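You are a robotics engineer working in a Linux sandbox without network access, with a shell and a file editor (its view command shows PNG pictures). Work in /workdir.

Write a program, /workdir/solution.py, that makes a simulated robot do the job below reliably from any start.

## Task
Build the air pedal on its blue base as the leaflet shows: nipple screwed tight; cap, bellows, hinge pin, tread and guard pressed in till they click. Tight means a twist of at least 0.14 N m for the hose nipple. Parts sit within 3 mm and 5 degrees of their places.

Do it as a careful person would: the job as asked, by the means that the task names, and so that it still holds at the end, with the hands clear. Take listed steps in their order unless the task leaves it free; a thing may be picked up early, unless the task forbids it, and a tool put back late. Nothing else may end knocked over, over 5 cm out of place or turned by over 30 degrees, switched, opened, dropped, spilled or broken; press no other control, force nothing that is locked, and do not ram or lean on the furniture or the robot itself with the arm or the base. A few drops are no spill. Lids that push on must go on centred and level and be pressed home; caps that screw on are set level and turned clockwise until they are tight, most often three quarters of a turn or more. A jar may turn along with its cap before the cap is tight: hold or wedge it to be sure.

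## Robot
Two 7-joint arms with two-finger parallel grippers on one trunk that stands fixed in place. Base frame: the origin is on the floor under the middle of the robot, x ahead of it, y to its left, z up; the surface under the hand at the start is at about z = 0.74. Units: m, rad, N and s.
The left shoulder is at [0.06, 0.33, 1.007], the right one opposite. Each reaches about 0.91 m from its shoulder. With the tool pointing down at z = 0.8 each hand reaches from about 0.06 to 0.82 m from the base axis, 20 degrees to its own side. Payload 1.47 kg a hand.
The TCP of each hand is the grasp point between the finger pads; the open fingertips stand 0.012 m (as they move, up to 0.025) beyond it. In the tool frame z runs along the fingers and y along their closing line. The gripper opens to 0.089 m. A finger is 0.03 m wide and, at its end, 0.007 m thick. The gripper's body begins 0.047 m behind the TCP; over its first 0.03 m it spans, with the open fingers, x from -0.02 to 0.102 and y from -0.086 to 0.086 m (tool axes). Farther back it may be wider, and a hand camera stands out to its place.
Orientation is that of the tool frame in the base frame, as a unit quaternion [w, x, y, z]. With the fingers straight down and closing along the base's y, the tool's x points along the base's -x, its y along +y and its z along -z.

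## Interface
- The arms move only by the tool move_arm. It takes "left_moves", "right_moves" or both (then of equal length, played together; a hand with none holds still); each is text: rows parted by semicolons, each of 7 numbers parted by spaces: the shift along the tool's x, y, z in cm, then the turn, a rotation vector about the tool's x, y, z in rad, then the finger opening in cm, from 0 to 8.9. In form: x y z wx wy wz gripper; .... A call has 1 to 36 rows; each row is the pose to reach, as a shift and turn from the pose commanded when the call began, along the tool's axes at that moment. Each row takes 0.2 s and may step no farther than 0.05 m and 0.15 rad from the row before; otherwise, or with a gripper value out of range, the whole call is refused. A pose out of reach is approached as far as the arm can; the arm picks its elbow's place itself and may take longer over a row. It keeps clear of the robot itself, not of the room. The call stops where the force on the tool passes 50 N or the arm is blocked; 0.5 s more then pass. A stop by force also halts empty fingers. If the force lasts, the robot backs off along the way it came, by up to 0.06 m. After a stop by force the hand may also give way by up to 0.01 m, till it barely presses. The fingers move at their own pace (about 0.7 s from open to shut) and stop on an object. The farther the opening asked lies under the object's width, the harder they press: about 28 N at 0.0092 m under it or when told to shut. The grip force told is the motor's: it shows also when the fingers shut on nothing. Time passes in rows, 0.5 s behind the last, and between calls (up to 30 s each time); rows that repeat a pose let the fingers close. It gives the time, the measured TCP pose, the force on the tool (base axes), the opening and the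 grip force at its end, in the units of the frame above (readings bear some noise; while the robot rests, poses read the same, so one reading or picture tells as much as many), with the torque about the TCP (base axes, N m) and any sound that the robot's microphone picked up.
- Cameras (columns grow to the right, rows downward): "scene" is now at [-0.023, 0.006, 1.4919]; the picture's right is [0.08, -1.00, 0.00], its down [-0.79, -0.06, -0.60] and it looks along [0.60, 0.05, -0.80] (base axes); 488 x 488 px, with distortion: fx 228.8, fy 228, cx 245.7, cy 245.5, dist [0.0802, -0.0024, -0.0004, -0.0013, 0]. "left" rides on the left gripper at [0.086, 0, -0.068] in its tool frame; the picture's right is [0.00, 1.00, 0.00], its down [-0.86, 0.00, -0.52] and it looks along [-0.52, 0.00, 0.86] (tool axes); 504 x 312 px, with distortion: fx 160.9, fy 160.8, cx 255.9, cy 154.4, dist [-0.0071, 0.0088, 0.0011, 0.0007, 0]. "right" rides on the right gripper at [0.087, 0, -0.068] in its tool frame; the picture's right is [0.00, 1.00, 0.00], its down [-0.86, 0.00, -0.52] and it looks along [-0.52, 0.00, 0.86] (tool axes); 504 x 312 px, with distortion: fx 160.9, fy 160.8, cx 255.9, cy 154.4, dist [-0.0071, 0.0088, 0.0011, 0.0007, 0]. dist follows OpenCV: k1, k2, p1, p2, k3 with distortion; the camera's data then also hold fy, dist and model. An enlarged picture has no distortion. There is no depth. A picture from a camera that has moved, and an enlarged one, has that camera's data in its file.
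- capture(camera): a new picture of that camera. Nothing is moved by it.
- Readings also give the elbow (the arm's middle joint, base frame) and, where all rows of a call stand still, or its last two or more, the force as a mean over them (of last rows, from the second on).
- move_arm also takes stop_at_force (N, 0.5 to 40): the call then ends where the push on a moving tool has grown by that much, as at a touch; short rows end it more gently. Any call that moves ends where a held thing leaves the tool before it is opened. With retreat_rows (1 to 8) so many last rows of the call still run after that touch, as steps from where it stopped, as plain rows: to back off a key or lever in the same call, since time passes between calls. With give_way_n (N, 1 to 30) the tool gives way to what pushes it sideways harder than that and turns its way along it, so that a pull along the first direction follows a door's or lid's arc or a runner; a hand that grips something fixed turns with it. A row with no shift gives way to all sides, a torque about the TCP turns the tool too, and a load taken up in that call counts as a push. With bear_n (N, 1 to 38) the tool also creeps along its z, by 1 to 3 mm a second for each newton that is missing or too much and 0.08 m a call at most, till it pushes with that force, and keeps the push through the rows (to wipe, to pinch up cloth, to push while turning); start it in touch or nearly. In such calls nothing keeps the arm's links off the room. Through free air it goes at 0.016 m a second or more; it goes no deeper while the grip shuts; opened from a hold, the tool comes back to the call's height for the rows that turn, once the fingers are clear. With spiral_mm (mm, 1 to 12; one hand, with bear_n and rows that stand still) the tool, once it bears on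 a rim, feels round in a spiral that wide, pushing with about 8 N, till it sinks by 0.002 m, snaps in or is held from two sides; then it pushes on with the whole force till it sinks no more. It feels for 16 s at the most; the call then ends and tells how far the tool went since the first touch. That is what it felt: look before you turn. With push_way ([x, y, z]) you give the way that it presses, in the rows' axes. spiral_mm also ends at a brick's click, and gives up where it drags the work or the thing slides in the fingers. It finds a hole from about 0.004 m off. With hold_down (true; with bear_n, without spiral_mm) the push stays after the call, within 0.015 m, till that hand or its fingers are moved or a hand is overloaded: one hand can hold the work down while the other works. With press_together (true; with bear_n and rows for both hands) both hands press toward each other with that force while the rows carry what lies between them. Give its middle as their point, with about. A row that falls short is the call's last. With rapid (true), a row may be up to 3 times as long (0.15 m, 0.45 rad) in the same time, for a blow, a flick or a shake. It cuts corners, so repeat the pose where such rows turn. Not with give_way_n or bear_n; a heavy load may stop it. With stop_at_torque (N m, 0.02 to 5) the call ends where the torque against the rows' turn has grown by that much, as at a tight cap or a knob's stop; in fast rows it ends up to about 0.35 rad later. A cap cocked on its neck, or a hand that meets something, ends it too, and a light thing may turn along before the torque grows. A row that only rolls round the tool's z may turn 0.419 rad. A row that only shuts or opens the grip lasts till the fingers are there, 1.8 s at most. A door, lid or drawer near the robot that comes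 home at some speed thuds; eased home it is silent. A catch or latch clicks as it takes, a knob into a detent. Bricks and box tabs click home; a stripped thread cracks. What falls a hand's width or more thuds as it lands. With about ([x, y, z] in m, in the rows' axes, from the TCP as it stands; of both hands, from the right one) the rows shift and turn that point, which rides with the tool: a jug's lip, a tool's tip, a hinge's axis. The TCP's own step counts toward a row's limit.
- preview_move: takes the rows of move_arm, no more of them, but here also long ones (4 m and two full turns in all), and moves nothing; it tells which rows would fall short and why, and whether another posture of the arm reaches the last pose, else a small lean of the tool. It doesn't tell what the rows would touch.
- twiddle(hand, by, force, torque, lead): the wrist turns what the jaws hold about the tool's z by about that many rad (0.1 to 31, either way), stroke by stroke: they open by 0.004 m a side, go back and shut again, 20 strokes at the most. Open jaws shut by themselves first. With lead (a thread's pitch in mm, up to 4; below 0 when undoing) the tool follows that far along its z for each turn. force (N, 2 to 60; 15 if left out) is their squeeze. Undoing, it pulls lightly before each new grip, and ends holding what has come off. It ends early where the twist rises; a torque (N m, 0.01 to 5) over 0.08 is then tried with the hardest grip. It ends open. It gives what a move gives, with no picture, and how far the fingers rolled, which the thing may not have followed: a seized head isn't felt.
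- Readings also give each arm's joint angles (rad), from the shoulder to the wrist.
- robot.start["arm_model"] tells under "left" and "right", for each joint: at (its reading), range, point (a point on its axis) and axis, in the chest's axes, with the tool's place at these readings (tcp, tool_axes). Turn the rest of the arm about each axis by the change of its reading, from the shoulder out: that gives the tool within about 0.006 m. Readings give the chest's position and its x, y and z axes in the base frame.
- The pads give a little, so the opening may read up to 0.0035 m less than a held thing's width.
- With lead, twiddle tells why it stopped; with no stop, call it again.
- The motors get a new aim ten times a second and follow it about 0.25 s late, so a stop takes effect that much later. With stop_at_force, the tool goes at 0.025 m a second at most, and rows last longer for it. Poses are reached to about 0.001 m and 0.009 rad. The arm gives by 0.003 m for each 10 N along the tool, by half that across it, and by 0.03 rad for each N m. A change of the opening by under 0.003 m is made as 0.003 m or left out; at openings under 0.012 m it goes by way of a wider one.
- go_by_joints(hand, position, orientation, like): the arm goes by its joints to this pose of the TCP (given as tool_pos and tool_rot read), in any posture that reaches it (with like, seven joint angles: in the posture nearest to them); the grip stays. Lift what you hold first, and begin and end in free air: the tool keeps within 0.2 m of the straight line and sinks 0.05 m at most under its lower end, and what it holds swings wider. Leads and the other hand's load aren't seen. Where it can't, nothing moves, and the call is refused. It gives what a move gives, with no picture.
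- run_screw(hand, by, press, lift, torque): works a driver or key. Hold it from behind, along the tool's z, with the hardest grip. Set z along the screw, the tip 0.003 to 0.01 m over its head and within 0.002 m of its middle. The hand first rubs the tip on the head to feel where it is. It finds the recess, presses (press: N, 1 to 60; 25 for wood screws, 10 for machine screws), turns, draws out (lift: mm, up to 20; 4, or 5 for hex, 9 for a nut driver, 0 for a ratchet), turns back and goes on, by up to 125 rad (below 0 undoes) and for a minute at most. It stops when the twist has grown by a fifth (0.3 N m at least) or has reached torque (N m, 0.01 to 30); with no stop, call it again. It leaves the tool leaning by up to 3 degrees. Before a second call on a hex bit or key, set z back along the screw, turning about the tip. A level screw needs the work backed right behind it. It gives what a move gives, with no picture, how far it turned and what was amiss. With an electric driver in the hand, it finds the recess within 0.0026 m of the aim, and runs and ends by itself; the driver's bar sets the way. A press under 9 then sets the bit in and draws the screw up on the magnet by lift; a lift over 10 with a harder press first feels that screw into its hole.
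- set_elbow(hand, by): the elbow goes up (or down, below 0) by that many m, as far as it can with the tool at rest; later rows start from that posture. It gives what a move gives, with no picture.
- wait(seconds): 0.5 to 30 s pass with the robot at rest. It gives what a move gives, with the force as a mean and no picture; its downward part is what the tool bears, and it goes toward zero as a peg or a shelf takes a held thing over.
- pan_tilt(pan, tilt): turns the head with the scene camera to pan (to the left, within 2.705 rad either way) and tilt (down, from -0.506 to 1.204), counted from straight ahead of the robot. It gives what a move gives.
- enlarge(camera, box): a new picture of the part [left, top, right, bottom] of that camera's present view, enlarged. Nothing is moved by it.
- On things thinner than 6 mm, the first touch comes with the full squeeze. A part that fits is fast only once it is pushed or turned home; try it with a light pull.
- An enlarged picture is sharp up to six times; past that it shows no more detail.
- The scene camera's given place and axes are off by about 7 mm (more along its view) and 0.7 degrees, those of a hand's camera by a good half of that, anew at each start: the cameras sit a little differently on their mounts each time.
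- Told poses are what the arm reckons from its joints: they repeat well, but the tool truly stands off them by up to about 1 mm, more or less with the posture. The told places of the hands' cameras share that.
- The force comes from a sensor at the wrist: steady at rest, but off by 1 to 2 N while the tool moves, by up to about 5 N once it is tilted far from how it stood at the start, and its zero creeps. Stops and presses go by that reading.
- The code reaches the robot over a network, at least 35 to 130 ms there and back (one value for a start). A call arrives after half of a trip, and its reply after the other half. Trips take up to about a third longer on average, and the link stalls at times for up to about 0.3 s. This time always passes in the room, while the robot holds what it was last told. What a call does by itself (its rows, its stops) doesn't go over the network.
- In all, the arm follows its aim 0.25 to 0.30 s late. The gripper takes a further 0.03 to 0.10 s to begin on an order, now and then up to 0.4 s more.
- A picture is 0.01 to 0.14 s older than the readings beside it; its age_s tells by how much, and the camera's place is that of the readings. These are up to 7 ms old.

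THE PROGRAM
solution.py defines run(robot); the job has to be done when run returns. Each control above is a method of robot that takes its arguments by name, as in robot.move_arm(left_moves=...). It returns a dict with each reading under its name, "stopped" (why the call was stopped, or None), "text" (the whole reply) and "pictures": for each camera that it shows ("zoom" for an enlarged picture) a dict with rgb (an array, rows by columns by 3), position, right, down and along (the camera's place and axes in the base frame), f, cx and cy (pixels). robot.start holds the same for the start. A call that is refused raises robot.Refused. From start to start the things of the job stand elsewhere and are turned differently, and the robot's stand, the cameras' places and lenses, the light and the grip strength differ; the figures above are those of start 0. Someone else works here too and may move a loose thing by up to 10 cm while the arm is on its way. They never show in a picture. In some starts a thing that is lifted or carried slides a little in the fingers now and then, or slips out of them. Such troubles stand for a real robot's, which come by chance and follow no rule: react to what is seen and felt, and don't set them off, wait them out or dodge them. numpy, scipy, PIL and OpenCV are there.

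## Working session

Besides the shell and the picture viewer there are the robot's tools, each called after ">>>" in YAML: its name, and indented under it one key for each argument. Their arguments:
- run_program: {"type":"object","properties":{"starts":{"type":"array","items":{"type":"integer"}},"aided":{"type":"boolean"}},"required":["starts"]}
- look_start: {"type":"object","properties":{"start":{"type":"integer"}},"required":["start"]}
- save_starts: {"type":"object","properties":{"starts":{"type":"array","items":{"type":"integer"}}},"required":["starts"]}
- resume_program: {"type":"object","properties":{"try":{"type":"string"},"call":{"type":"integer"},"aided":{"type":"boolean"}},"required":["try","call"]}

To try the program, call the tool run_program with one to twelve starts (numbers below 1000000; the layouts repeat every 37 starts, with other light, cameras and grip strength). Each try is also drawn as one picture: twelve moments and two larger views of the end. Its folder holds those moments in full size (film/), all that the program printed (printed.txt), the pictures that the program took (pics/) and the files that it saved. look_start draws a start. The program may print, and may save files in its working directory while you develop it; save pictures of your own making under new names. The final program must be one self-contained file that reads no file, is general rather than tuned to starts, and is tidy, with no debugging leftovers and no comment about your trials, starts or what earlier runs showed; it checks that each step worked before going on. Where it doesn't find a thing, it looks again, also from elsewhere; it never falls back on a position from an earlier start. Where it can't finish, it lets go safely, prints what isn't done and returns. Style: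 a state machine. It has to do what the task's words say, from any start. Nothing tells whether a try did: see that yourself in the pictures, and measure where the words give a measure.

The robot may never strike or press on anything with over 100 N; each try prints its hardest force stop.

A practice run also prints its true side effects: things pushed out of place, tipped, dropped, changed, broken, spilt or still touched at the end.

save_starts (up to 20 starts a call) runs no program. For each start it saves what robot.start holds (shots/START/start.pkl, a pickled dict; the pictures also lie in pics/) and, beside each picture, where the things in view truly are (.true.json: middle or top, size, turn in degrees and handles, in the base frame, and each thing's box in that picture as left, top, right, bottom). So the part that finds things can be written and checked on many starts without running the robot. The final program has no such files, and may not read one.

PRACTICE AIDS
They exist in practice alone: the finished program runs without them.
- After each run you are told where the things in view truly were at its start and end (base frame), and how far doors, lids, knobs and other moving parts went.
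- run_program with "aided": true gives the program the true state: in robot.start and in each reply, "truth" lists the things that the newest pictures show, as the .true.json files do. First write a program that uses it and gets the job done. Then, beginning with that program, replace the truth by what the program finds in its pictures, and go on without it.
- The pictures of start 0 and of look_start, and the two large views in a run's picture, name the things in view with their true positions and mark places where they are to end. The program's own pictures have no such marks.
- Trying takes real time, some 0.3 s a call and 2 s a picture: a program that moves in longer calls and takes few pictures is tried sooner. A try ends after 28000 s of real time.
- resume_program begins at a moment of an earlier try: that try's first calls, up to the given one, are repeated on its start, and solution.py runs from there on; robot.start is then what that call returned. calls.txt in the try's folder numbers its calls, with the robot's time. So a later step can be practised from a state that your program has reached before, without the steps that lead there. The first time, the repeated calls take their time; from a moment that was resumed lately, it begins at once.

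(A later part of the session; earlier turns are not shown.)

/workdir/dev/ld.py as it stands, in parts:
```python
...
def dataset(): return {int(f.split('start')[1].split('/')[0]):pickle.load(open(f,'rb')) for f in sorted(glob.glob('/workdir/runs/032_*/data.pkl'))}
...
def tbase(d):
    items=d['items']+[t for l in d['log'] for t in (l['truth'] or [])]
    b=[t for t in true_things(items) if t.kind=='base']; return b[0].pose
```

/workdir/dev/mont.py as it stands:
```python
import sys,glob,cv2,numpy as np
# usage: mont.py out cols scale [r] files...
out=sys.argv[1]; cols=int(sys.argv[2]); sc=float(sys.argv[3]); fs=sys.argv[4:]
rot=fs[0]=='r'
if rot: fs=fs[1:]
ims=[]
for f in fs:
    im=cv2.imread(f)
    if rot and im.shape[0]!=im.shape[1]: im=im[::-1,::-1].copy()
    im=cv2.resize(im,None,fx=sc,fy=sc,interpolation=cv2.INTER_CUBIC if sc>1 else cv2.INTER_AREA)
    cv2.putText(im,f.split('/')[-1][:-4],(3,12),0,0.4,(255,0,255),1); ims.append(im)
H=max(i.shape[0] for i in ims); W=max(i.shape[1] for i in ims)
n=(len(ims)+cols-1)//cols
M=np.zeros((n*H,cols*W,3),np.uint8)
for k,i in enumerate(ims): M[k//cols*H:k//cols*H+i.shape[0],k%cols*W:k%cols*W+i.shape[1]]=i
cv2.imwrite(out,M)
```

```bash
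cd /workdir; cat dev/ld.py; cat dev/planall.py; cat dev/sv.py; cat dev/x0.py; ls dev runs | head -120
```

```text
import sys,json,glob,os,pickle,time
sys.path.insert(0,'/workdir')
for f in sorted(glob.glob('/workdir/src/[a-y]_*.py')): exec(compile(open(f).read(),f,'exec'))
np.set_printoptions(precision=4,suppress=True,linewidth=170)
class Fake:
    class Refused(Exception): pass
    def __init__(s,n): s.start=pickle.load(open(f'/workdir/shots/{n}/start.pkl','rb'))
exec(open('/workdir/dev/truthpose.py').read())
from tr import truth
_s=open('/workdir/dev/vt.py').read(); exec(_s[_s.index('def load'):])
def dataset(): return {int(f.split('start')[1].split('/')[0]):pickle.load(open(f,'rb')) for f in sorted(glob.glob('/workdir/runs/032_*/data.pkl'))}
if os.path.exists('/tmp/m.png'): os.remove('/tmp/m.png')
def mkview(l,mount=None):
    v=View(l['data'],mount); v.name=l['tag']
    if l['cam']!='scene':
        seat=np.array([[0,-0.8555,-0.5178,0.0868],[1,0,0,0.0003],[0,-0.5178,0.8555,-0.068],[0,0,0,1]])
        w={'nipple':24.4,'cap':14.8,'bellows':44,'spring':16.6,'pin':16,'treadle':58,'tread':48,'guard':3}.get(l['tag'],71)
        v.hand=(v.told@inv(seat),w*MM+0.018)
    return v
def tbase(d):
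    items=d['items']+[t for l in d['log'] for t in (l['truth'] or [])]
    b=[t for t in true_things(items) if t.kind=='base']; return b[0].pose
exec(open('/workdir/dev/ld.py').read())
BASES={11:(0.644,0.05),18:(0.694,0.05),25:(0.644,0.0),30:(0.644,-0.05)}
def world(s):
    it=truth(s); th=true_things(it)
    if not any(t.kind=='base' for t in th): th.append(Thing('base',frame((*BASES[s],TABLE))))
    b=Bench(); b.things=th; base=[t for t in th if t.kind=='base'][0]; b.fence(base)
    L=[t for t in it if t['name']=='leaflet']
    if L: R=rot_z(rad(L[0]['yaw']+90)); th.append(Thing('leaflet',frame(np.array([*L[0]['centre'][:2],TABLE])-R@[0.095,0,0],R)))
    else: print('no leaflet')
    return b,base
def desc(T):
    return 'tilt %3d yaw %4d cam%s'%(np.degrees(angle(T[:3,2],-UP)),np.degrees(heading(-T[:3,0])),'^' if T[2,0]>0.01 else 'v')
PRESSES=[rot_z(rad(y))@rot_y(rad(l))@DOWNWARD for y in range(0,360,20) for l in (0,15,-15,30,-30)]
if __name__=='__main__':
  for s in map(int,sys.argv[1:]):
    r=Fake(s); arms=[Arm(r,'left'),Arm(r,'right')]; b,base=world(s); out=[]; t0=time.time()
    for st in STEPS:
        kind=st.kind; c=[t for t in b.all(kind) if not t.fitted]
        if not c: out.append(kind+'?'); continue
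        t=c[0]; seat=base.pose@st.seat; rel=shifted(seat,-st.way*(st.hang+1)*MM); rise=-st.way*max(0.04,(st.clear+6)*MM); pl=arms if kind!='pin' else arms[1:]
        try:
            p=b.plan(arms,t,rel,rise,pl)
            o='%s %s%.1f'%(kind[:3]+kind[6:7],p.arm.side[0],p.cost)
            if p.stopover is not None:
                t.pose=p.stopover; p=b.plan(arms,t,rel,rise,pl); o+='>%s%.1f%s'%(p.arm.side[0],p.cost,'!' if p.stopover is not None else '')
        except Setback as e: o=kind+' NONE'
        t.pose=seat; t.fitted=True
        try:
            if st.fasten=='screw': a,ps=b.stroke(arms,t,seat); o+=' s%s%d/%d'%(a.side[0],len(ps)*10-10,np.degrees(angle(ps[0][:3,2],-UP)))
            if st.fasten=='press': a,T=b.tips_at(arms,t,carry(seat,[0,0,t.shape.corners[:,2].max()+0.002]),0.006,PRESSES); o+=' p%d'%np.degrees(angle(T[:3,2],-UP)+0.01) if T[2,2]>-0.99 else ''
            if st.fasten=='push': a,T=b.tips_at(arms[:1],base,carry(base.pose,np.array([-74,37,28])*MM),0.011,[rot_x(rad(-l))@rot_z(rad(y))@DOWNWARD for l in (20,30) for y in (90,-90)]); o+=' b'+desc(T)[5:]
        except Setback as e: o+=' NOFAST'
        out.append(o)
    print(s,'%.0fs'%(time.time()-t0),'|'.join(out),flush=True)
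exec(open('/workdir/dev/ld.py').read())
D=dataset(); M=pickle.load(open('dev/mounts.pkl','rb')); ims=[]
class FakeCam(Camera):
    def __init__(s,d,mount):
        s.tiles=[View(l['data']) for l in d['log'][:3]]; w=dict(d['log'][0]['data']); w.update(f=228.8,cx=245,cy=245); s.whole=View(w); s.arm=None; s.mount=mount; s.name='scene'; s.robot=s; s.w=w
    def enlarge(s,camera,box):
        k=488/(box[2]-box[0]); w=dict(s.w); w.update(f=228.8*k,cx=(245-box[0])*k,cy=(245-box[1])*k); v=View(w)
        g=np.stack(np.meshgrid(np.arange(488),np.arange(488)),-1); P=v.eye+v.rays(g); out=np.zeros((488,488,3),np.uint8)+120
        c=v.eye+v.rays([244,244])
        for t in sorted(s.tiles,key=lambda t:-np.abs(t.project(c)-244).max()):
            p=t.project(P).astype(np.float32); m=t.inside(p); im=cv2.remap(cv2.GaussianBlur(t.rgb,(0,0),max(0.01,0.4*t.f/v.f)),p[...,0],p[...,1],cv2.INTER_LINEAR); out[m]=im[m]
        w['rgb']=out; return {'pictures':{'zoom':w}}
for s in map(int,sys.argv[1:] or D):
    d=D[s]; items=d['items']+[t for l in d['log'] for t in (l['truth'] or [])]; T=true_things(d['items'])+true_things(items)
    b=Bench(); t0=time.time(); o=''; sv=Survey(FakeCam(d,M[s]['scene']),b); sv.log=[]
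    L=[t for t in items if t['name']=='leaflet'][0]; R=rot_z(rad(L['yaw']+90)); LT=frame(np.array([*L['centre'][:2],TABLE])-R@[0.095,0,0],R)
    w=sv.wide()
    for kind in ('base',)+LOOSE:
        n=len(sv.log); p=sv.find(w,kind,b.things); o+=' '+kind[:4]+kind[6:7]+''.join(' %.2f/%.2f'%l[1:] for l in sv.log[n:])
        if p is None: o+=' NONE'; continue
        t=Thing(kind,p); b.things.append(t)
        if kind=='base':
            b.fence(t); f=sv.leaflet(w,t); b.things.append(Thing('leaflet',f.pose if f.score else LT)); o+=' leaf %.2f(%.0f)'%(f.score,apart(b.things[-1].pose,LT)[0]*1000); w=sv.wide()
        c=min([q for q in T if q.kind==kind],key=lambda q:np.linalg.norm(q.middle-t.middle))
        e=np.linalg.norm(c.middle-t.middle)*1000; a=min(np.degrees(apart(c.pose@tw,t.pose)[1]) for tw in (twins(kind) if kind in PARTS else twins('tread')))
        if kind in ROUND: a=np.degrees(angle(c.pose[:3,2],t.pose[:3,2])); a=min(a,180-a) if kind=='spring' else a
        o+=('(%.0fmm %.0f°)'%(e,a) if e>4.5 or a>8 else '')
    print(s,'%.0fs'%(time.time()-t0),o,flush=True)
    ims+=[overlay(w,[(t.shape,t.pose) for t in b.things],2,spacing=2)[150:850]]
tile(ims[:6],2)


import time, pickle
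np.set_printoptions(precision=4,suppress=True,linewidth=170)
SQ={'bellows':0.007,'spring':0.007}
def extra(text):
    return ' | '.join(l for l in text.split('\n') if not l.startswith(('t:','left_','right_','chest','head','left joints','right joints')))
class Lab:
    def __init__(s,robot):
        s.robot=robot; s.arms=[Arm(robot,'left'),Arm(robot,'right')]; s.L,s.R=s.arms
        s.bench=Bench(); s.items={}; s.base=None; s.bench.things=[Thing('base',frame((0.593,0.0033,TABLE),rot_z(rad(1.2))))]
        for a in s.arms: a.asked=a.opening if a.opening>0.085 else a.asked
    def see(s,show=()):
        items=s.robot.enlarge(camera='scene',box=[150,150,350,350])['truth']
        new=true_things(items); kinds={t.kind for t in new}
        s.bench.things=new+[t for t in s.bench.things if t.kind not in kinds]
        for t in s.bench.things:
            if t.kind in show: print('  TRUE',t.kind,t.raw['centre'],'yaw',t.raw['yaw'],'tilt',t.raw['tilt'],t.raw['foot_top_z'])
        b=s.get('base')
        if b:
            s.base=b
            if not s.bench.surroundings: s.bench.fence(b)
    def get(s,kind,i=0):
        l=[t for t in s.bench.things if t.kind==kind]
        return l[i] if len(l)>i else None
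    def st(s,arm,tag):
        print('%s %s: pos %s err %s F %s open %.4f %s %s | %s'%(tag,arm.side[0],arm.pose[:3,3],((arm.pose[:3,3]-arm.aim[:3,3])*1000).round(1),arm.force,arm.opening,[l.split(':')[1] for l in arm.text.split('\n') if l.startswith(arm.side+'_grasp')],'STOP' if arm.stopped else '',extra(arm.text)[:330]))
    def zoom(s,arm,P,half=42,show=()):
        if arm is None:
            cam='scene'; v=View(s.robot.start['pictures']['scene']); v.dist=s.robot.start['pictures']['scene'].get('dist'); u=v.project(np.array(P))+0.5; hw=hh=half; W=H=488
        else:
            cam=arm.side; d=carry(inv(arm.pose),P)-[0.0865,0,-0.068]
            x,y,z=d[1],d@np.array([-0.8561,0,-0.5169]),d@np.array([-0.5169,0,0.8561])
            u=[252+161*x/z,156+161*y/z]; hw=half; hh=half*312/504; W,H=504,312
        a=np.clip(u[0],hw,W-hw); b=np.clip(u[1],hh,H-hh)
        r=s.robot.enlarge(camera=cam,box=[int(round(k)) for k in(a-hw,b-hh,a+hw,b+hh)])
        for t in true_things(r.get('truth',[])):
            if t.kind in show: print('  TRUE',t.kind,t.raw['centre'],'yaw',t.raw['yaw'],'tilt',t.raw['tilt'],t.raw['foot_top_z'])
        return r
    def best(s,thing,seat,arms,rise=0.05*UP):
        take=s.bench.options(arms,thing,thing.pose); leave=s.bench.options(arms,thing,seat,rise)
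        c=[((take[a][0]+leave[a][0]).min(),i) for i,a in enumerate(arms)]; a=arms[min(c)[1]]
        k=(take[a][0]+leave[a][0]).argmin(); print('plan',thing.kind,a.side,k,min(c)[0],desc(take[a][1][k]),'|',desc(leave[a][1][k]))
        return a,holds(thing.kind)[1][k],take[a][1][k],leave[a][1][k]
    def pick(s,arm,thing,width,tool,squeeze=0.012):
        s.bench.travel(arm,backed(tool,0.06)); arm.line(arm.aim,min(width+PLAY,WIDEST),dwell=2); s.zoom(arm,thing.middle,max(42,thing.shape.radius*1300))
        arm.line(tool,pace=0.02); s.st(arm,'down'); arm.grip(max(0,width-squeeze)); s.st(arm,'grip')
        arm.load=thing; arm.hold=inv(thing.pose)@tool
        arm.line(shifted(tool,0.06*UP),dwell=1); s.st(arm,'lift')
    def lookat(s,arm,P,yaw,elev,dist,half=42,show=()):
        d=rot_z(rad(yaw))@np.array([np.cos(rad(elev)),0,-np.sin(rad(elev))]); R=rot_z(rad(yaw))@rot_y(-rad(max(0,45-elev)))@DOWNWARD
        s.bench.travel(arm,frame(np.array(P)-dist*d-R@[0.0865,0,-0.068],R)); arm.play([arm.aim]*2); s.zoom(arm,P,half,show)
def desc(T):
    return 'tilt %3d yaw %4d cam%s'%(np.degrees(angle(T[:3,2],-UP)),np.degrees(heading(-T[:3,0])),'^' if T[2,0]>0.01 else 'v')
def fetch(s,kind,seat,arms=None,i=0,rise=0.05*UP):
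    for _ in range(3):
        s.see(); t=s.get(kind,i)
        arm,w,tool,place=s.best(t,seat,arms or s.arms,rise)
        for o in s.arms:
            if o is not arm: s.bench.park(o)
        s.pick(arm,t,w,tool,SQ.get(kind,0.012))
        if arm.opening>arm.asked+0.001: return arm,t,w,place
        arm.load=None; arm.grip(0.04); s.bench.park(arm)
def curve(s,arm,start,way,n,step=0.001,limit=32):
    f0=arm.force.copy(); out=[]
    for k in range(1,n+1):
        arm.play([shifted(start,way*step*k)]); f=arm.force-f0
        out.append('%.1f:%.1f(%.0f)%s'%((arm.pose[:3,3]-start[:3,3])@way*1000,-f@way,np.linalg.norm(f-(f@way)*way),extra(arm.text)))
        if -f@way>limit or arm.stopped: break
    print('curve',' '.join(out))
def presser(P,yaw=180,tilt=0):
    R=rot_z(rad(yaw))@rot_y(rad(tilt))@DOWNWARD
    return frame(np.array(P)-R@[14.5*MM*np.sign(-R[2,0])*(tilt!=0),0,tip_length(0)],R)

def push(s,arm,way,limit,step=0.002,n=25,f0=None):
    f0=arm.force.copy() if f0 is None else f0; out=[]; p0=arm.pose[:3,3].copy(); side=np.zeros(3); a0=arm.aim[:3,3].copy(); goal=arm.aim
    for k in range(n):
        goal=shifted(goal,way*step+0.00015*side); arm.play([goal]); arm.aim=arm.aim if arm.stopped else goal; f=arm.force-f0; al=-f@way; side=f+al*way
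        out.append('%.1f:%.1f(%.0f)%s'%((arm.pose[:3,3]-p0)@way*1000,al,np.linalg.norm(side),extra(arm.text)))
        if al>limit or arm.stopped or 'snap' in arm.text: break
    print('push',' '.join(out),'aim moved',((arm.aim[:3,3]-a0)*1000).round(1),'q',arm.joints)
dev:
c1.py
e1.py
e2.py
e3.py
e4.py
e5.py
e6.py
hv.py
ld.py
lib0.py
look.py
mk.sh
mont.py
mounts.pkl
pf2.py
pfit.py
planall.py
pm.py
show.sh
sv.py
truthpose.py
vt.py
x0.py
x1.py
x2.py
x3.py
x4.py
x5.py
x6.py
x7.py
x8.py
x9.py

runs:
003_start0
004_start0
005_start0
006_start0
007_start0
008_start0
009_start0
010_start0
010_start1
010_start2
010_start3
010_start4
010_start5
011_start0
012_start0
013_start0
014_start0
015_start0
016_start0
017_start0
018_start0
019_start0
020_start0
021_start0
022_start0
023_start0
024_start0
025_start0
026_start0
027_start0
028_start0
029_start0
030_start0
031_start0
032_start3701
032_start3702
032_start3707
032_start3709
032_start3710
032_start3712
032_start3717
032_start3721
032_start3723
032_start3728
032_start3733
032_start3736
```

View /workdir/start0/pics/000_scene.png

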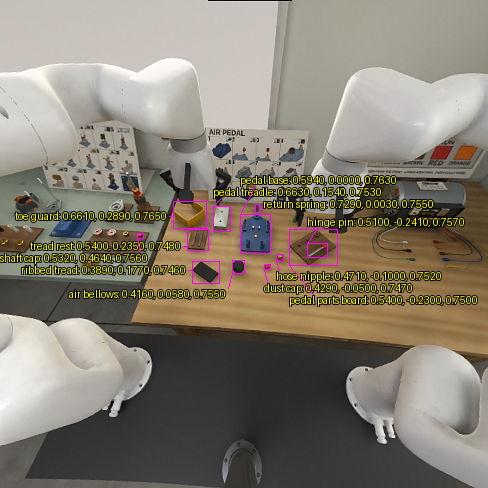

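```bash
cd /workdir; cat dev/truthpose.py; sed -n '/def load/,$p' dev/vt.py; cat tr.py; cat dev/show.sh; for i in 2 3 5 6 7 8 9; do echo "## x$i"; cat dev/x$i.py; done
```

```text
KIND={'pedal base':'base','hose nipple':'nipple','dust cap':'cap','air bellows':'bellows','return spring':'spring','pedal treadle':'treadle','hinge pin':'pin','ribbed tread':'tread','toe guard':'guard','pedal parts board':'board','tread rest':'rest'}
def true_things(items):
    out=[]; seen=set()
    byaw=[t['yaw'] for t in items if t['name']=='pedal parts board']
    for t in items:
        k=KIND.get(t['name'])
        if not k or (k,tuple(t['centre'])) in seen: continue
        seen.add((k,tuple(t['centre'])))
        y=rad(t['yaw']); lying=t['tilt']>45; mid=SHAPES[k].middle.copy()
        L=on_side(0)[:3,:3]
        if k=='base': R=rot_z(y+np.pi/2); mid=np.array([0,0,0.023])
        elif k=='nipple' and t['yaw']==-70: R=rot_z(rad(-160))@L
        elif k=='nipple': R=rot_z(y)@L if lying else np.eye(3)
        elif k=='cap': R=rot_z(y+np.pi)@L if lying else np.eye(3)
        elif k=='spring': R=rot_z(y)@L if lying else np.eye(3)
        elif k=='bellows': R=np.eye(3)
        elif k=='treadle': R=rot_z(y+np.pi/2); mid=np.array([0.051,0,0])
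        elif k=='pin': R=rot_z(rad(byaw[0]) if byaw else y)@L
        elif k=='guard': R=rot_z(y-np.pi/2)@rot_y(np.pi/2)@rot_z(np.pi) if lying else rot_z(y+np.pi/2)
        elif k=='tread': R=rot_z(y+(np.pi/2 if t['size'][0]<t['size'][1] else 0)); mid=np.array([0,0,0.0065])
        elif k=='rest': R=rot_z(y+(np.pi/2 if t['size'][0]<t['size'][1] else 0))
        else: R=rot_z(y)
        p=np.array(t['centre'])-R@mid
        if k in('base','board','rest'): p[2]=TABLE
        th=Thing(k,frame(p,R)); th.raw=t; out.append(th)
    return out
def load(path,mount=None):
    path=path[:-4] if path.endswith('.png') else path
    d=json.load(open(path+'.json')); d['rgb']=cv2.imread(path+'.png')[...,::-1].copy()
    v=View(d,mount); v.name=os.path.basename(path); return v
def pic(run,n,mount=None):
    return load(glob.glob(f'/workdir/runs/{run:03d}_*/pics/{n:03d}_*.png')[0],mount)
def overlay(v,items,sc=2,covers=(),spacing=3):
    im=cv2.resize(v.rgb[...,::-1],None,fx=sc,fy=sc,interpolation=cv2.INTER_CUBIC)
    for sh,T in items:
        o=Outline(v,sh,T,[c for c in list(items)+list(covers) if c[1] is not T],spacing)
        for p in (o.pixels+0.5)*sc-0.5: cv2.circle(im,(int(round(p[0]*4)),int(round(p[1]*4))),3,(255,0,255),-1,cv2.LINE_AA,2)
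    if v.height!=v.width: im=im[::-1,::-1].copy()
    cv2.putText(im,getattr(v,'name',''),(3,12),0,0.4,(0,0,255),1)
    return im
def tile(ims,cols,out='/tmp/m.png'):
    H=max(i.shape[0] for i in ims); W=max(i.shape[1] for i in ims); n=(len(ims)+cols-1)//cols
    M=np.zeros((n*H,cols*W,3),np.uint8)
    for k,i in enumerate(ims): M[k//cols*H:k//cols*H+i.shape[0],k%cols*W:k%cols*W+i.shape[1]]=i
    cv2.imwrite(out,M)
def rectify(v,T,xr,yr,res=5,grid=10):
    # plane z=0 of frame T; x right, y up
    xs=np.arange(xr[0],xr[1],1/res); ys=np.arange(yr[1],yr[0],-1/res)
    X,Y=np.meshgrid(xs,ys); P=carry(T,np.stack([X,Y,0*X],-1)*MM)
    p=v.project(P).astype(np.float32)
    im=cv2.remap(v.rgb[...,::-1].copy(),p[...,0],p[...,1],cv2.INTER_CUBIC)
    o=im.copy()
    for x in range(int(np.ceil(xr[0]/grid))*grid,xr[1],grid):
        u=int((x-xr[0])*res); cv2.line(o,(u,0),(u,len(ys)),(0,0,0),1); cv2.putText(im,str(x),(u+1,10),0,0.35,(0,0,255),1)
    for y in range(int(np.ceil(yr[0]/grid))*grid,yr[1],grid):
        u=int((yr[1]-y)*res); cv2.line(o,(0,u),(len(xs),u),(0,0,0),1); cv2.putText(im,str(y),(1,u-1),0,0.35,(0,0,255),1)
    return cv2.addWeighted(im,0.7,o,0.3,0)
import json,sys
def truth(s):
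    out={}
    for c in ('scene','left','right'):
        for t in json.load(open(f'shots/{s}/pics/000_{c}.true.json'))['things']:
            out[(t['name'],tuple(t['centre']))]=t
    return list(out.values())
if __name__=='__main__':
    names=set()
    for s in range(37):
        for t in truth(s): names.add(t['name'])
    for n in sorted(names):
        print('==',n)
        for s in range(37):
            for t in truth(s):
                if t['name']==n: print(s,t['centre'],t['size'],t['yaw'],t['tilt'],t['foot_top_z'],{k:v for k,v in t.items() if k not in('name','centre','size','yaw','tilt','foot_top_z','box')} or '')
#!/bin/bash
# show.sh run cols scale n
rm -f /tmp/m.png; d=$(ls -d /workdir/runs/$1_* | head -1); cat $d/printed.txt | grep -v '^  File\|^    \|^$' | cut -c1-${W:-400} | head -${H:-70}
python3 /workdir/dev/mont.py /tmp/m.png $2 $3 r $(for f in $d/pics/*zoom.png; do python3 -c "import struct,sys;b=open('$f','rb').read(24);w,h=struct.unpack('>II',b[16:24]);print('$f' if w!=h or '$ALL' else '')"; done | grep . | tail -$4)
## x2
def run(robot):
    s=Lab(robot); b=s.bench; s.see(); a=s.L; a.asked=0.036
    a.line(shifted(a.aim,0.04*UP))
    C=np.array([0.673,0.0008,0.764])
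    def tool(yaw,z,tilt=14):
        R=rot_z(rad(yaw))@rot_y(rad(tilt))@DOWNWARD
        return frame(np.array([C[0],C[1],z])-R@[0,0,tip_length(0.0244)-0.004],R)
    z=0.767+0.0085
    b.travel(a,tool(200,z+0.04)); a.line(tool(200,z),0.036); s.st(a,'down')
    for k in range(20):
        a.grip(0.012); M0=a.torque[2]
        if k<12: a.play([tool(200-25*i,z-i*0.00007) for i in range(1,7)]+[tool(50,z-0.0004)],stop_at_torque=0.15,rapid=True)
        else: a.play([tool(200-7.5*i,z-i*0.00002) for i in range(1,21)],stop_at_torque=0.15)
        stop=a.stopped; M1=a.torque[2]; z-=0.0004
        print('  M',M0,M1,'yaw %.1f'%np.degrees(heading(-a.pose[:3,0])),a.force,a.text[:8].strip(),extra(a.text))
        if stop: break
        a.play([a.aim]*2+[tool(50+25*i,z) for i in range(1,7)]+[tool(200,z)],0.034,rapid=True)
    s.zoom(s.R,C,42,['nipple','base'])
    for k in range(2):
        a.play([a.aim]*2); print('still',a.torque)
    y=np.degrees(heading(-a.pose[:3,0]))
    for k in range(1,13):
        a.play([tool(y-2.5*k,z)]*2); print(k*2.5,'yaw %.1f'%np.degrees(heading(-a.pose[:3,0])),a.torque,a.force,extra(a.text))
    a.grip(0.036); print('open',a.torque); s.zoom(s.R,C,42,['nipple','base'])
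## x3
def run(robot):
    s=Lab(robot); b=s.bench; s.L.asked=0.036
    s.zoom(s.R,[0.672,0.005,0.768]); s.L.line(shifted(s.L.aim,0.06*UP)); s.zoom(s.R,[0.672,0.005,0.768])
    s.see()
    for a in s.arms: b.park(a)
    s.see(); N=s.get('nipple').pose[:3,3]; seat=frame((N[0],N[1],0.775))
    arm,t,w,place=fetch(s,'cap',shifted(seat,0.006*UP)); place=shifted(place,-0.006*UP)
    s.zoom(arm,carry(arm.pose,[0,0,0.018]),50,['cap'])
    b.travel(arm,shifted(place,0.05*UP)); arm.line(shifted(place,0.017*UP),dwell=2); s.zoom(arm,carry(seat,[0,0,0.01]),60,['cap','nipple'])
    other=s.arms[arm is s.L]; s.lookat(other,carry(seat,[0,0,0.008]),90 if other is s.R else -90,15,0.2)
    curve(s,arm,arm.aim,-UP,14,limit=6); s.zoom(other,carry(seat,[0,0,0.008]),42,['cap','nipple'])
    arm.grip(w+0.012); arm.load=None; arm.line(backed(arm.aim,0.06),dwell=1); s.zoom(other,carry(seat,[0,0,0.008]),42,['cap','nipple'])
    arm.grip(0); P=carry(seat,[0,0,0.019]); T=presser(P+0.010*UP,-45 if arm is s.L else 45); b.travel(arm,shifted(T,0.03*UP)); arm.line(T,dwell=2); s.zoom(other,carry(seat,[0,0,0.008]),42)
    curve(s,arm,arm.aim,-UP,24,limit=34); s.zoom(other,carry(seat,[0,0,0.008]),42,['cap','nipple']); arm.line(shifted(arm.aim,0.06*UP),0.04,dwell=1);s.zoom(other,carry(seat,[0,0,0.008]),42,['cap','nipple'])
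    b.park(other)
    s.see(); seat=s.base.pose@SEATS['bellows'][0]
    arm,t,w,place=fetch(s,'bellows',seat); s.zoom(arm,carry(arm.pose,[0,0,0.018]),70,['bellows'])
    b.travel(arm,shifted(place,0.05*UP)); arm.line(shifted(place,0.012*UP),dwell=2); s.zoom(arm,carry(seat,[0,0,0.01]),100,['bellows'])
    curve(s,arm,arm.aim,-UP,20,limit=25); s.zoom(arm,carry(seat,[0,0,0.01]),100,['bellows','base'])
    arm.grip(w+0.012); arm.load=None; arm.line(backed(arm.aim,0.06),dwell=1); s.zoom(arm,carry(seat,[0,0,0.01]),70,['bellows','base'])
    for i in (0,1):
        b.park(arm); s.see(); seat=s.base.pose@SEATS['spring'][i]
        k=[j for j,t in enumerate([t for t in b.things if t.kind=='spring']) if t.pose[2,3]<0.745][0]
        arm,t,w,place=fetch(s,'spring',seat,i=k); s.zoom(arm,carry(arm.pose,[0,0,0.018]),70,['spring'])
        b.travel(arm,shifted(place,0.06*UP)); arm.line(shifted(place,0.019*UP),dwell=2); s.zoom(arm,carry(seat,[0,0,0.02]),80)
        curve(s,arm,arm.aim,-UP,12,0.002,limit=8)
        arm.grip(w+0.008); arm.load=None; arm.line(backed(arm.aim,0.06),dwell=1); s.zoom(arm,carry(seat,[0,0,0.01]),70,['spring','base'])
## x5
def run(robot):
    s=Lab(robot); b=s.bench; s.L.asked=0.04; s.R.asked=WIDEST
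    s.see(); seat=s.base.pose@SEATS['bellows'][0]
    arm,t,w,place=fetch(s,'bellows',seat); s.zoom(arm,carry(arm.pose,[0,0,0.018]),90,['bellows'])
    b.travel(arm,shifted(place,0.05*UP)); arm.line(shifted(place,0.012*UP),dwell=2); s.zoom(arm,carry(seat,[0,0,0.01]),100,['bellows'])
    curve(s,arm,arm.aim,-UP,18,limit=5); s.zoom(arm,carry(seat,[0,0,0.01]),100,['bellows','base'])
    arm.grip(w+0.012); arm.load=None; arm.line(backed(arm.aim,0.06),dwell=1); s.zoom(arm,carry(seat,[0,0,0.01]),70,['bellows','base'])
    arm.grip(0.012); P=carry(seat,[0,0,0.029]); T=presser(P+0.006*UP,-45); b.travel(arm,shifted(T,0.03*UP)); arm.line(T,dwell=2); s.zoom(arm,carry(seat,[0,0,0.02]),70)
    for f in (6,10,14,18,22):
        arm.play([arm.aim]*8,bear_n=f); s.st(arm,'bear %d'%f)
        if 'snap' in arm.text: break
    s.zoom(arm,carry(seat,[0,0,0.02]),70,['bellows','base']); arm.line(shifted(arm.aim,0.06*UP),0.04,dwell=1)
    for i in (0,1):
        b.park(arm); s.see(); seat=s.base.pose@SEATS['spring'][i]
        k=[j for j,t in enumerate([t for t in b.things if t.kind=='spring']) if t.pose[2,3]<0.745][0]
        arm,t,w,place=fetch(s,'spring',seat,i=k); s.zoom(arm,carry(arm.pose,[0,0,0.018]),70,['spring'])
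        b.travel(arm,shifted(place,0.06*UP)); arm.line(shifted(place,0.019*UP),dwell=2); s.zoom(arm,carry(seat,[0,0,0.02]),80)
        curve(s,arm,arm.aim,-UP,12,0.002,limit=4)
        arm.grip(w+0.008); arm.load=None; arm.line(backed(arm.aim,0.06),dwell=1); s.zoom(arm,carry(seat,[0,0,0.01]),70,['spring','base'])
    b.park(arm); s.see(); seat=s.base.pose@SEATS['treadle'][0]
    arm,t,w,place=fetch(s,'treadle',shifted(seat,0.002*UP)); place=shifted(place,-0.002*UP); s.zoom(arm,carry(arm.pose,[0,0,0.018]),160,['treadle'])
    b.travel(arm,shifted(place,0.06*UP)); arm.line(shifted(place,0.02*UP),dwell=2); s.zoom(arm,carry(seat,[0.03,0,0]),160)
    curve(s,arm,arm.aim,-UP,14,0.002,limit=4); s.zoom(arm,carry(seat,[0.03,0,0]),160,['treadle'])
    arm.grip(w+0.012); arm.load=None; arm.line(backed(arm.aim,0.06),dwell=1); s.zoom(arm,carry(seat,[0.03,0,0]),120,['treadle','base'])
    b.park(arm); s.lookat(s.R,carry(seat,[0.0,0,0]),90,10,0.2,60); s.zoom(s.R,carry(seat,[0.06,0,0]),90)
## x6
def run(robot):
    s=Lab(robot); b=s.bench; s.L.asked=0.07; s.R.asked=WIDEST; L,R=s.L,s.R
    b.park(R); s.see(); B=s.base.pose; seat=B@SEATS['pin'][0]; y=B[:3,1]
    arm,t,w,place=fetch(s,'pin',seat,[R],rise=-0.085*y); s.zoom(arm,carry(arm.pose,[0,0,0.018]),160,['pin'])
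    b.travel(R,shifted(place,-0.095*y+0.05*UP)); R.line(shifted(place,-0.083*y),dwell=2); s.zoom(R,carry(seat,[0,0,0]),84)
    Rl=B[:3,:3]@rot_z(rad(90))@rot_y(rad(20))@DOWNWARD
    if Rl[1,2]>0: Rl=B[:3,:3]@rot_z(rad(90))@rot_y(rad(-20))@DOWNWARD
    cands=[Rl,Rl@rot_z(np.pi)]; T=[]
    for Rr in cands:
        corner=np.array([14.5*MM*np.sign(-Rr[:,0]@y),0,tip_length(0.011)])
        T.append(frame(carry(B,np.array([-74,37,28])*MM)-Rr@corner,Rr))
    e=b.effort(L,np.array(T)); print(e,[desc(x) for x in T],b.crowding(np.array(T),0.011,[s.base])); T=T[int(e.argmin())]
    L.grip(0.011); b.travel(L,shifted(T,0.02*y+0.04*UP)); L.line(shifted(T,0.006*y),dwell=1); L.line(T,dwell=2,pace=0.002); s.st(L,'brace'); s.zoom(L,carry(B,np.array([-74,37,28])*MM),84)
    f0=R.force.copy(); push(s,R,y,5,0.002,45); s.st(R,'in'); s.zoom(R,carry(seat,[0,0,0]),84,['pin','base','treadle'])
    if 'snap' not in R.text: push(s,R,y,32,0.0015,25,f0)
    s.zoom(R,carry(seat,[0,0,0]),84,['pin','base','treadle']); s.zoom(L,carry(B,np.array([-74,37,28])*MM),84)
    R.line(frame(R.pose[:3,3],R.aim[:3,:3])); R.grip(w+0.012); R.load=None; R.line(backed(R.aim,0.06),dwell=1); s.zoom(R,carry(seat,[0,0,0]),84,['pin','base','treadle'])
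    L.line(shifted(L.aim,0.01*y)); L.line(shifted(L.aim,0.05*UP)); b.park(R); b.park(L); s.see(['pin','base','tread','guard'])
## x7
def run(robot):
    s=Lab(robot); b=s.bench; s.L.asked=0.011; s.R.asked=0.028; L,R=s.L,s.R
    b.things=[Thing('base',frame((0.594,0.007,TABLE),rot_z(rad(0.2)))),Thing('bellows',frame((0.565,0.007,0.751)))]
    s.see(); B=s.base.pose; seat=B@SEATS['tread'][0]
    arm,t,w,place=fetch(s,'tread',shifted(seat,0.003*UP)); place=shifted(place,-0.003*UP); s.zoom(arm,carry(arm.pose,[0,0,0.018]),140,['tread'])
    other=s.arms[arm is s.L]
    b.travel(arm,shifted(place,0.06*UP)); arm.line(shifted(place,0.014*UP),dwell=2); s.zoom(arm,carry(seat,[0,0,0.01]),130,['tread'])
    try: s.lookat(other,carry(seat,[0,0,0.015]),90 if other is R else -90,8,0.27,50)
    except Setback as e: print(e)
    push(s,arm,-UP,6,0.001,22); s.zoom(arm,carry(seat,[0,0,0.01]),130,['tread','treadle']); s.zoom(other,carry(seat,[0,0,0.01]),50)
    arm.grip(w+0.014); arm.load=None; arm.line(backed(arm.aim,0.04),dwell=1); s.zoom(arm,carry(seat,[0,0,0.01]),130,['tread','treadle']); s.zoom(other,carry(seat,[0,0,0.01]),50)
    arm.grip(0.012); T=frame(carry(seat,[0,0,0.02])-arm.aim[:3,:3]@[0,0,0.025],arm.aim[:3,:3]); arm.line(T,dwell=1)
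    push(s,arm,-UP,36,0.002,30); s.zoom(other,carry(seat,[0,0,0.01]),50,['tread','treadle']); arm.line(shifted(T,0.03*UP),dwell=1); s.zoom(other,carry(seat,[0,0,0.01]),50,['tread','treadle'])
    b.park(other); b.park(arm); s.see()
    seat=B@SEATS['guard'][0]
    arm,t,w,place=fetch(s,'guard',seat,rise=0.06*UP); s.zoom(arm,carry(arm.pose,[0,0,0.018]),240,['guard'])
    b.travel(arm,shifted(place,0.08*UP)); arm.line(shifted(place,0.022*UP),dwell=2); s.zoom(arm,carry(seat,[0,0,0.02]),160,['guard'])
## x8
def run(robot):
    s=Lab(robot); b=s.bench; s.L.asked=0.0; s.R.asked=0.028; L,R=s.L,s.R; arm=L; other=R
    b.things=[Thing('base',frame((0.594,0.007,TABLE),rot_z(rad(0.2)))),Thing('bellows',frame((0.565,0.007,0.751)))]
    s.see(); B=s.base.pose; seat=B@SEATS['guard'][0]; R.grip(WIDEST)
    s.robot.enlarge(camera='scene',box=[215,185,297,267])
    try: s.lookat(other,carry(seat,[0,0,0.03]),70,20,0.27,84)
    except Setback as e: print(e)
    push(s,arm,-UP,5,0.0015,22); s.zoom(other,carry(seat,[0,0,0.03]),84,['guard'])
    arm.grip(0.016); arm.line(backed(arm.aim,0.05),dwell=1); s.zoom(other,carry(seat,[0,0,0.03]),84,['guard'])
    T=presser(carry(seat,[0,0,0.103]),-45); b.travel(arm,shifted(T,0.02*UP)); arm.line(T,0.012,dwell=1)
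    push(s,arm,-UP,38,0.002,30); s.zoom(other,carry(seat,[0,0,0.03]),84,['guard']); arm.line(shifted(T,0.03*UP),dwell=1); s.zoom(other,carry(seat,[0,0,0.03]),84,['guard','base'])
    s.see(); b.park(other); b.park(arm); s.robot.enlarge(camera='scene',box=[215,185,297,267])
## x9
def run(robot):
    s=Lab(robot); b=s.bench; s.L.asked=0.016; s.R.asked=WIDEST; L,R=s.L,s.R; arm=L; other=R
    seat=frame((0.62,0.007,0.751)); b.things=[Thing('base',frame((0.594,0.007,TABLE),rot_z(rad(0.2)))),Thing('guard',seat)]
    arm.line(backed(arm.aim,0.04)); arm.line(shifted(arm.aim,0.05*UP))
    T=presser(carry(seat,[0,0,0.103]),-45); b.travel(arm,shifted(T,0.03*UP)); arm.line(T,0.012,dwell=1)
    push(s,arm,-UP,38,0.002,30); s.zoom(other,carry(seat,[0,0,0.03]),84,['guard']); arm.line(shifted(T,0.03*UP),dwell=1); s.zoom(other,carry(seat,[0,0,0.03]),84,['guard','base'])
    b.park(other); b.park(arm); s.robot.enlarge(camera='scene',box=[215,185,297,267])
```

```bash
cd /workdir; cat dev/hv.py; cat dev/c1.py; ls runs/031_start0 runs/032_start3701; tail -20 runs/031_start0/calls.txt | cut -c1-200
```

```text
exec(open('/workdir/dev/ld.py').read())
D=dataset(); M=pickle.load(open('dev/mounts.pkl','rb'))
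def views(kind):
    for s,d in D.items():
        th=true_things(d['items'])
        for l in d['log']:
            if l['tag']==kind:
                v=mkview(l,M[s][l['cam']]); v.name=str(s)
                c=[t for t in true_things(l['truth'])+th if t.kind==kind]
                t=min(c,key=lambda t:np.linalg.norm(v.project(t.middle)-[252,156]))
                yield s,v,t,th
if __name__=='__main__':
  ims=[]
  for kind in sys.argv[1:]:
    for s,v,t,th in views(kind):
        f=refine([v],kind,t.pose,(0.003,0.003,0.002,0.02,0.02,0.1) if kind!="tread" else (0.003,0.003,0.005,0.2,0.2,0.1),reach=0.006)
        print(kind,s,'%.2f'%f.score,((carry(f.pose,t.shape.middle)-t.middle)*1000).round(1),np.degrees(rotvec(f.pose[:3,:3]@t.pose[:3,:3].T)).round(1))
        im=overlay(v,[(t.shape,f.pose)],2,covers=covers_in(v,()),spacing=4); c=v.project(t.middle); c=(np.array([504,312])-c)*2
        h=int(min(300,t.shape.radius*v.f/v.depth(t.middle)*2.2)); x0=int(np.clip(c[0]-h,0,1008-2*h)); y0=int(np.clip(c[1]-h,0,624-2*h))
        ims.append(cv2.resize(im[y0:y0+2*h,x0:x0+2*h],(480,480),interpolation=cv2.INTER_AREA))
  tile(ims[::2],4)


import pickle
class Spy:
    def __init__(s,r): s.r=r; s.log=[]; s.tag=None
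    def __getattr__(s,n): return getattr(s.r,n)
    def enlarge(s,**k):
        r=s.r.enlarge(**k); d=dict(r['pictures']['zoom']); side=k['camera']
        s.log.append(dict(tag=s.tag,cam=side,data=d,truth=r.get('truth'),reply={a:b for a,b in r.items() if a.startswith(side)})); return r
def run(robot):
    spy=Spy(robot); arms=[Arm(spy,'left'),Arm(spy,'right')]; b=Bench()
    cams={a:Camera(spy,a.side,robot.start['pictures'][a.side],a) for a in arms}
    items=list(robot.start['truth'])
    for a in arms: b.park(a)
    robot.pan_tilt(pan=0,tilt=0.85); r=robot.capture(camera='scene'); sc=Camera(spy,'scene',r['pictures']['scene']); items+=r['truth']
    for y in (0.33,0,-0.33):
        spy.tag='tile'; v=sc.look([(x,y+d,TABLE) for x in (0.33,0.93) for d in(-0.2,0.2)],0)
    def things(items):
        th=true_things(items)
        return th
    b.things=things(items); base=[t for t in b.things if t.kind=='base']
    if not base:
        rgb=spy.log[1]['data']['rgb'].astype(int); m=((rgb[...,2]>rgb[...,0]+25)).astype(np.uint8); n,l,st,c=cv2.connectedComponentsWithStats(m); k=1+st[1:,4].argmax()
        p=View(spy.log[1]['data']).on_level(c[k],0.755); base=[Thing('base',frame((round((p[0]+0.006-0.594)/0.05)*0.05+0.594,round(p[1]/0.05)*0.05,TABLE)))]; b.things+=base
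    base=base[0]; b.fence(base)
    try:
        for a,sg in zip(arms,(1,-1)):
            for yaw in (20,110,200):
                b.travel(a,b.outlook(a,base.middle,[rad(sg*yaw)])); a.play([a.aim]*2); spy.tag='calib'; cams[a].look(carry(base.pose,base.shape.corners),0.015)
            b.park(a)
        last=None
        for t in sorted(b.things,key=lambda t:t.pose[1,3]):
            if t.kind not in SEATS: continue
            try:
                take=b.options(arms,t,t.pose); seat=shifted(base.pose@SEATS[t.kind][0],0.006*UP); leave=b.options(arms,t,seat)
                tot={a:take[a][0]+np.minimum(leave[a][0],2) for a in arms}; a=min(arms,key=lambda a:tot[a].min()); k=tot[a].argmin()
                if not np.isfinite(tot[a][k]): print('no hold',t.kind); continue
                if last is not None and last is not a: b.park(last)
                last=a; w=holds(t.kind)[1][k]
                b.travel(a,backed(take[a][1][k],0.07)); a.line(a.aim,min(w+PLAY,WIDEST),dwell=3); spy.tag=t.kind; cams[a].look(carry(t.pose,t.shape.corners),0.02)
            except Setback as e: print(t.kind,e)
    except Setback as e: print(e)
    pickle.dump(dict(log=spy.log,items=items),open('data.pkl','wb'))
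runs/031_start0:
calls.txt
film
film.png
pics
printed.txt
solution.py

runs/032_start3701:
calls.txt
data.pkl
film
film.png
pics
printed.txt
solution.py
486 528.6 s move_arm
487 529.4 s move_arm
488 530.2 s move_arm
489 531.0 s move_arm
490 531.8 s move_arm
491 532.6 s move_arm
492 533.4 s move_arm
493 534.2 s move_arm
494 535.0 s move_arm
495 535.9 s move_arm
496 536.6 s move_arm
497 537.5 s move_arm
498 537.5 s enlarge
499 538.7 s move_arm
500 538.8 s enlarge
501 541.6 s go_by_joints
502 544.4 s go_by_joints
503 547.9 s go_by_joints
504 551.5 s go_by_joints
505 551.6 s enlarge
```

```bash
cd /workdir; cat > /tmp/a.py <<'E'
exec(open('/workdir/dev/ld.py').read())
D=dataset()
for s,d in D.items():
    items=d['items']+[t for l in d['log'] for t in (l['truth'] or [])]
    L=[t for t in items if t['name']=='leaflet'][0]; B=tbase(d)
    print(s,s%37,B[:3,3],np.array(L['centre'])-B[:3,3],L['yaw'],L['size'])
E
python3 /tmp/a.py; python3 dev/planall.py 3 10 2 21 1
```

```text
3701 1 [0.594 0.05  0.74 ] [0.29  0.    0.133] -90.0 [0.42, 0.193, 0.265]
3702 2 [ 0.694 -0.05   0.74 ] [ 0.26  -0.053  0.133] -86.0 [0.42, 0.193, 0.265]
3707 7 [ 0.594 -0.05   0.74 ] [0.281 0.011 0.133] -89.0 [0.42, 0.193, 0.265]
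3709 9 [0.594 0.    0.74 ] [ 0.255 -0.038  0.133] -91.0 [0.42, 0.193, 0.265]
3710 10 [ 0.694 -0.05   0.74 ] [ 0.238 -0.035  0.133] -90.0 [0.42, 0.193, 0.265]
3712 12 [0.644 0.    0.74 ] [0.29  0.    0.133] -90.0 [0.42, 0.193, 0.265]
3717 17 [0.594 0.05  0.74 ] [0.278 0.06  0.133] -90.0 [0.42, 0.193, 0.265]
3721 21 [ 0.594 -0.1    0.74 ] [ 0.247 -0.124  0.133] -89.0 [0.42, 0.193, 0.265]
3723 23 [ 0.594 -0.05   0.74 ] [0.29  0.    0.133] -90.0 [0.42, 0.193, 0.265]
3728 28 [0.594 0.1   0.74 ] [ 0.282 -0.001  0.133] -88.0 [0.42, 0.193, 0.265]
3733 33 [0.594 0.05  0.74 ] [0.29  0.    0.133] -90.0 [0.42, 0.193, 0.265]
3736 36 [0.594 0.05  0.74 ] [ 0.286 -0.091  0.133] -89.0 [0.42, 0.193, 0.265]
no leaflet
3 11s nipple NONE sl150/12|cap r1.1 p15|bels l0.0|spr r0.3|spr l0.7|tree l0.0|pin r0.5 NOFAST|tre l0.3|guard NONE
no leaflet
10 12s nipple NONE sr110/36|cap r1.7>l0.9 p30|bels l0.2 p15|spr r0.3|spr r1.1|tree l0.9>r0.0|pin r0.5 NOFAST|tre l0.7 p15|gua l0.7 p30
no leaflet
2 9s nip r0.8 sr110/36|cap r1.1 p30|bels r0.0 p15|spr r0.3|spr l0.7|tree l0.2|pin r0.1 NOFAST|tre r0.3 p15|guard NONE p30
21 11s nip r0.8 sr150/0|cap r1.8>l0.9 p15|bels l0.0|spr r0.3|spr r0.7|tree l0.0|pin r0.5 NOFAST|tread NONE|gua l0.2 p15
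no leaflet
1 13s nip l0.9 sl150/0|cap NONE|bels l0.0|spr r1.4>l0.3|spr l0.7|tree l0.0|pin r0.5 NOFAST|tre l0.3|gua l1.5>l0.1
```

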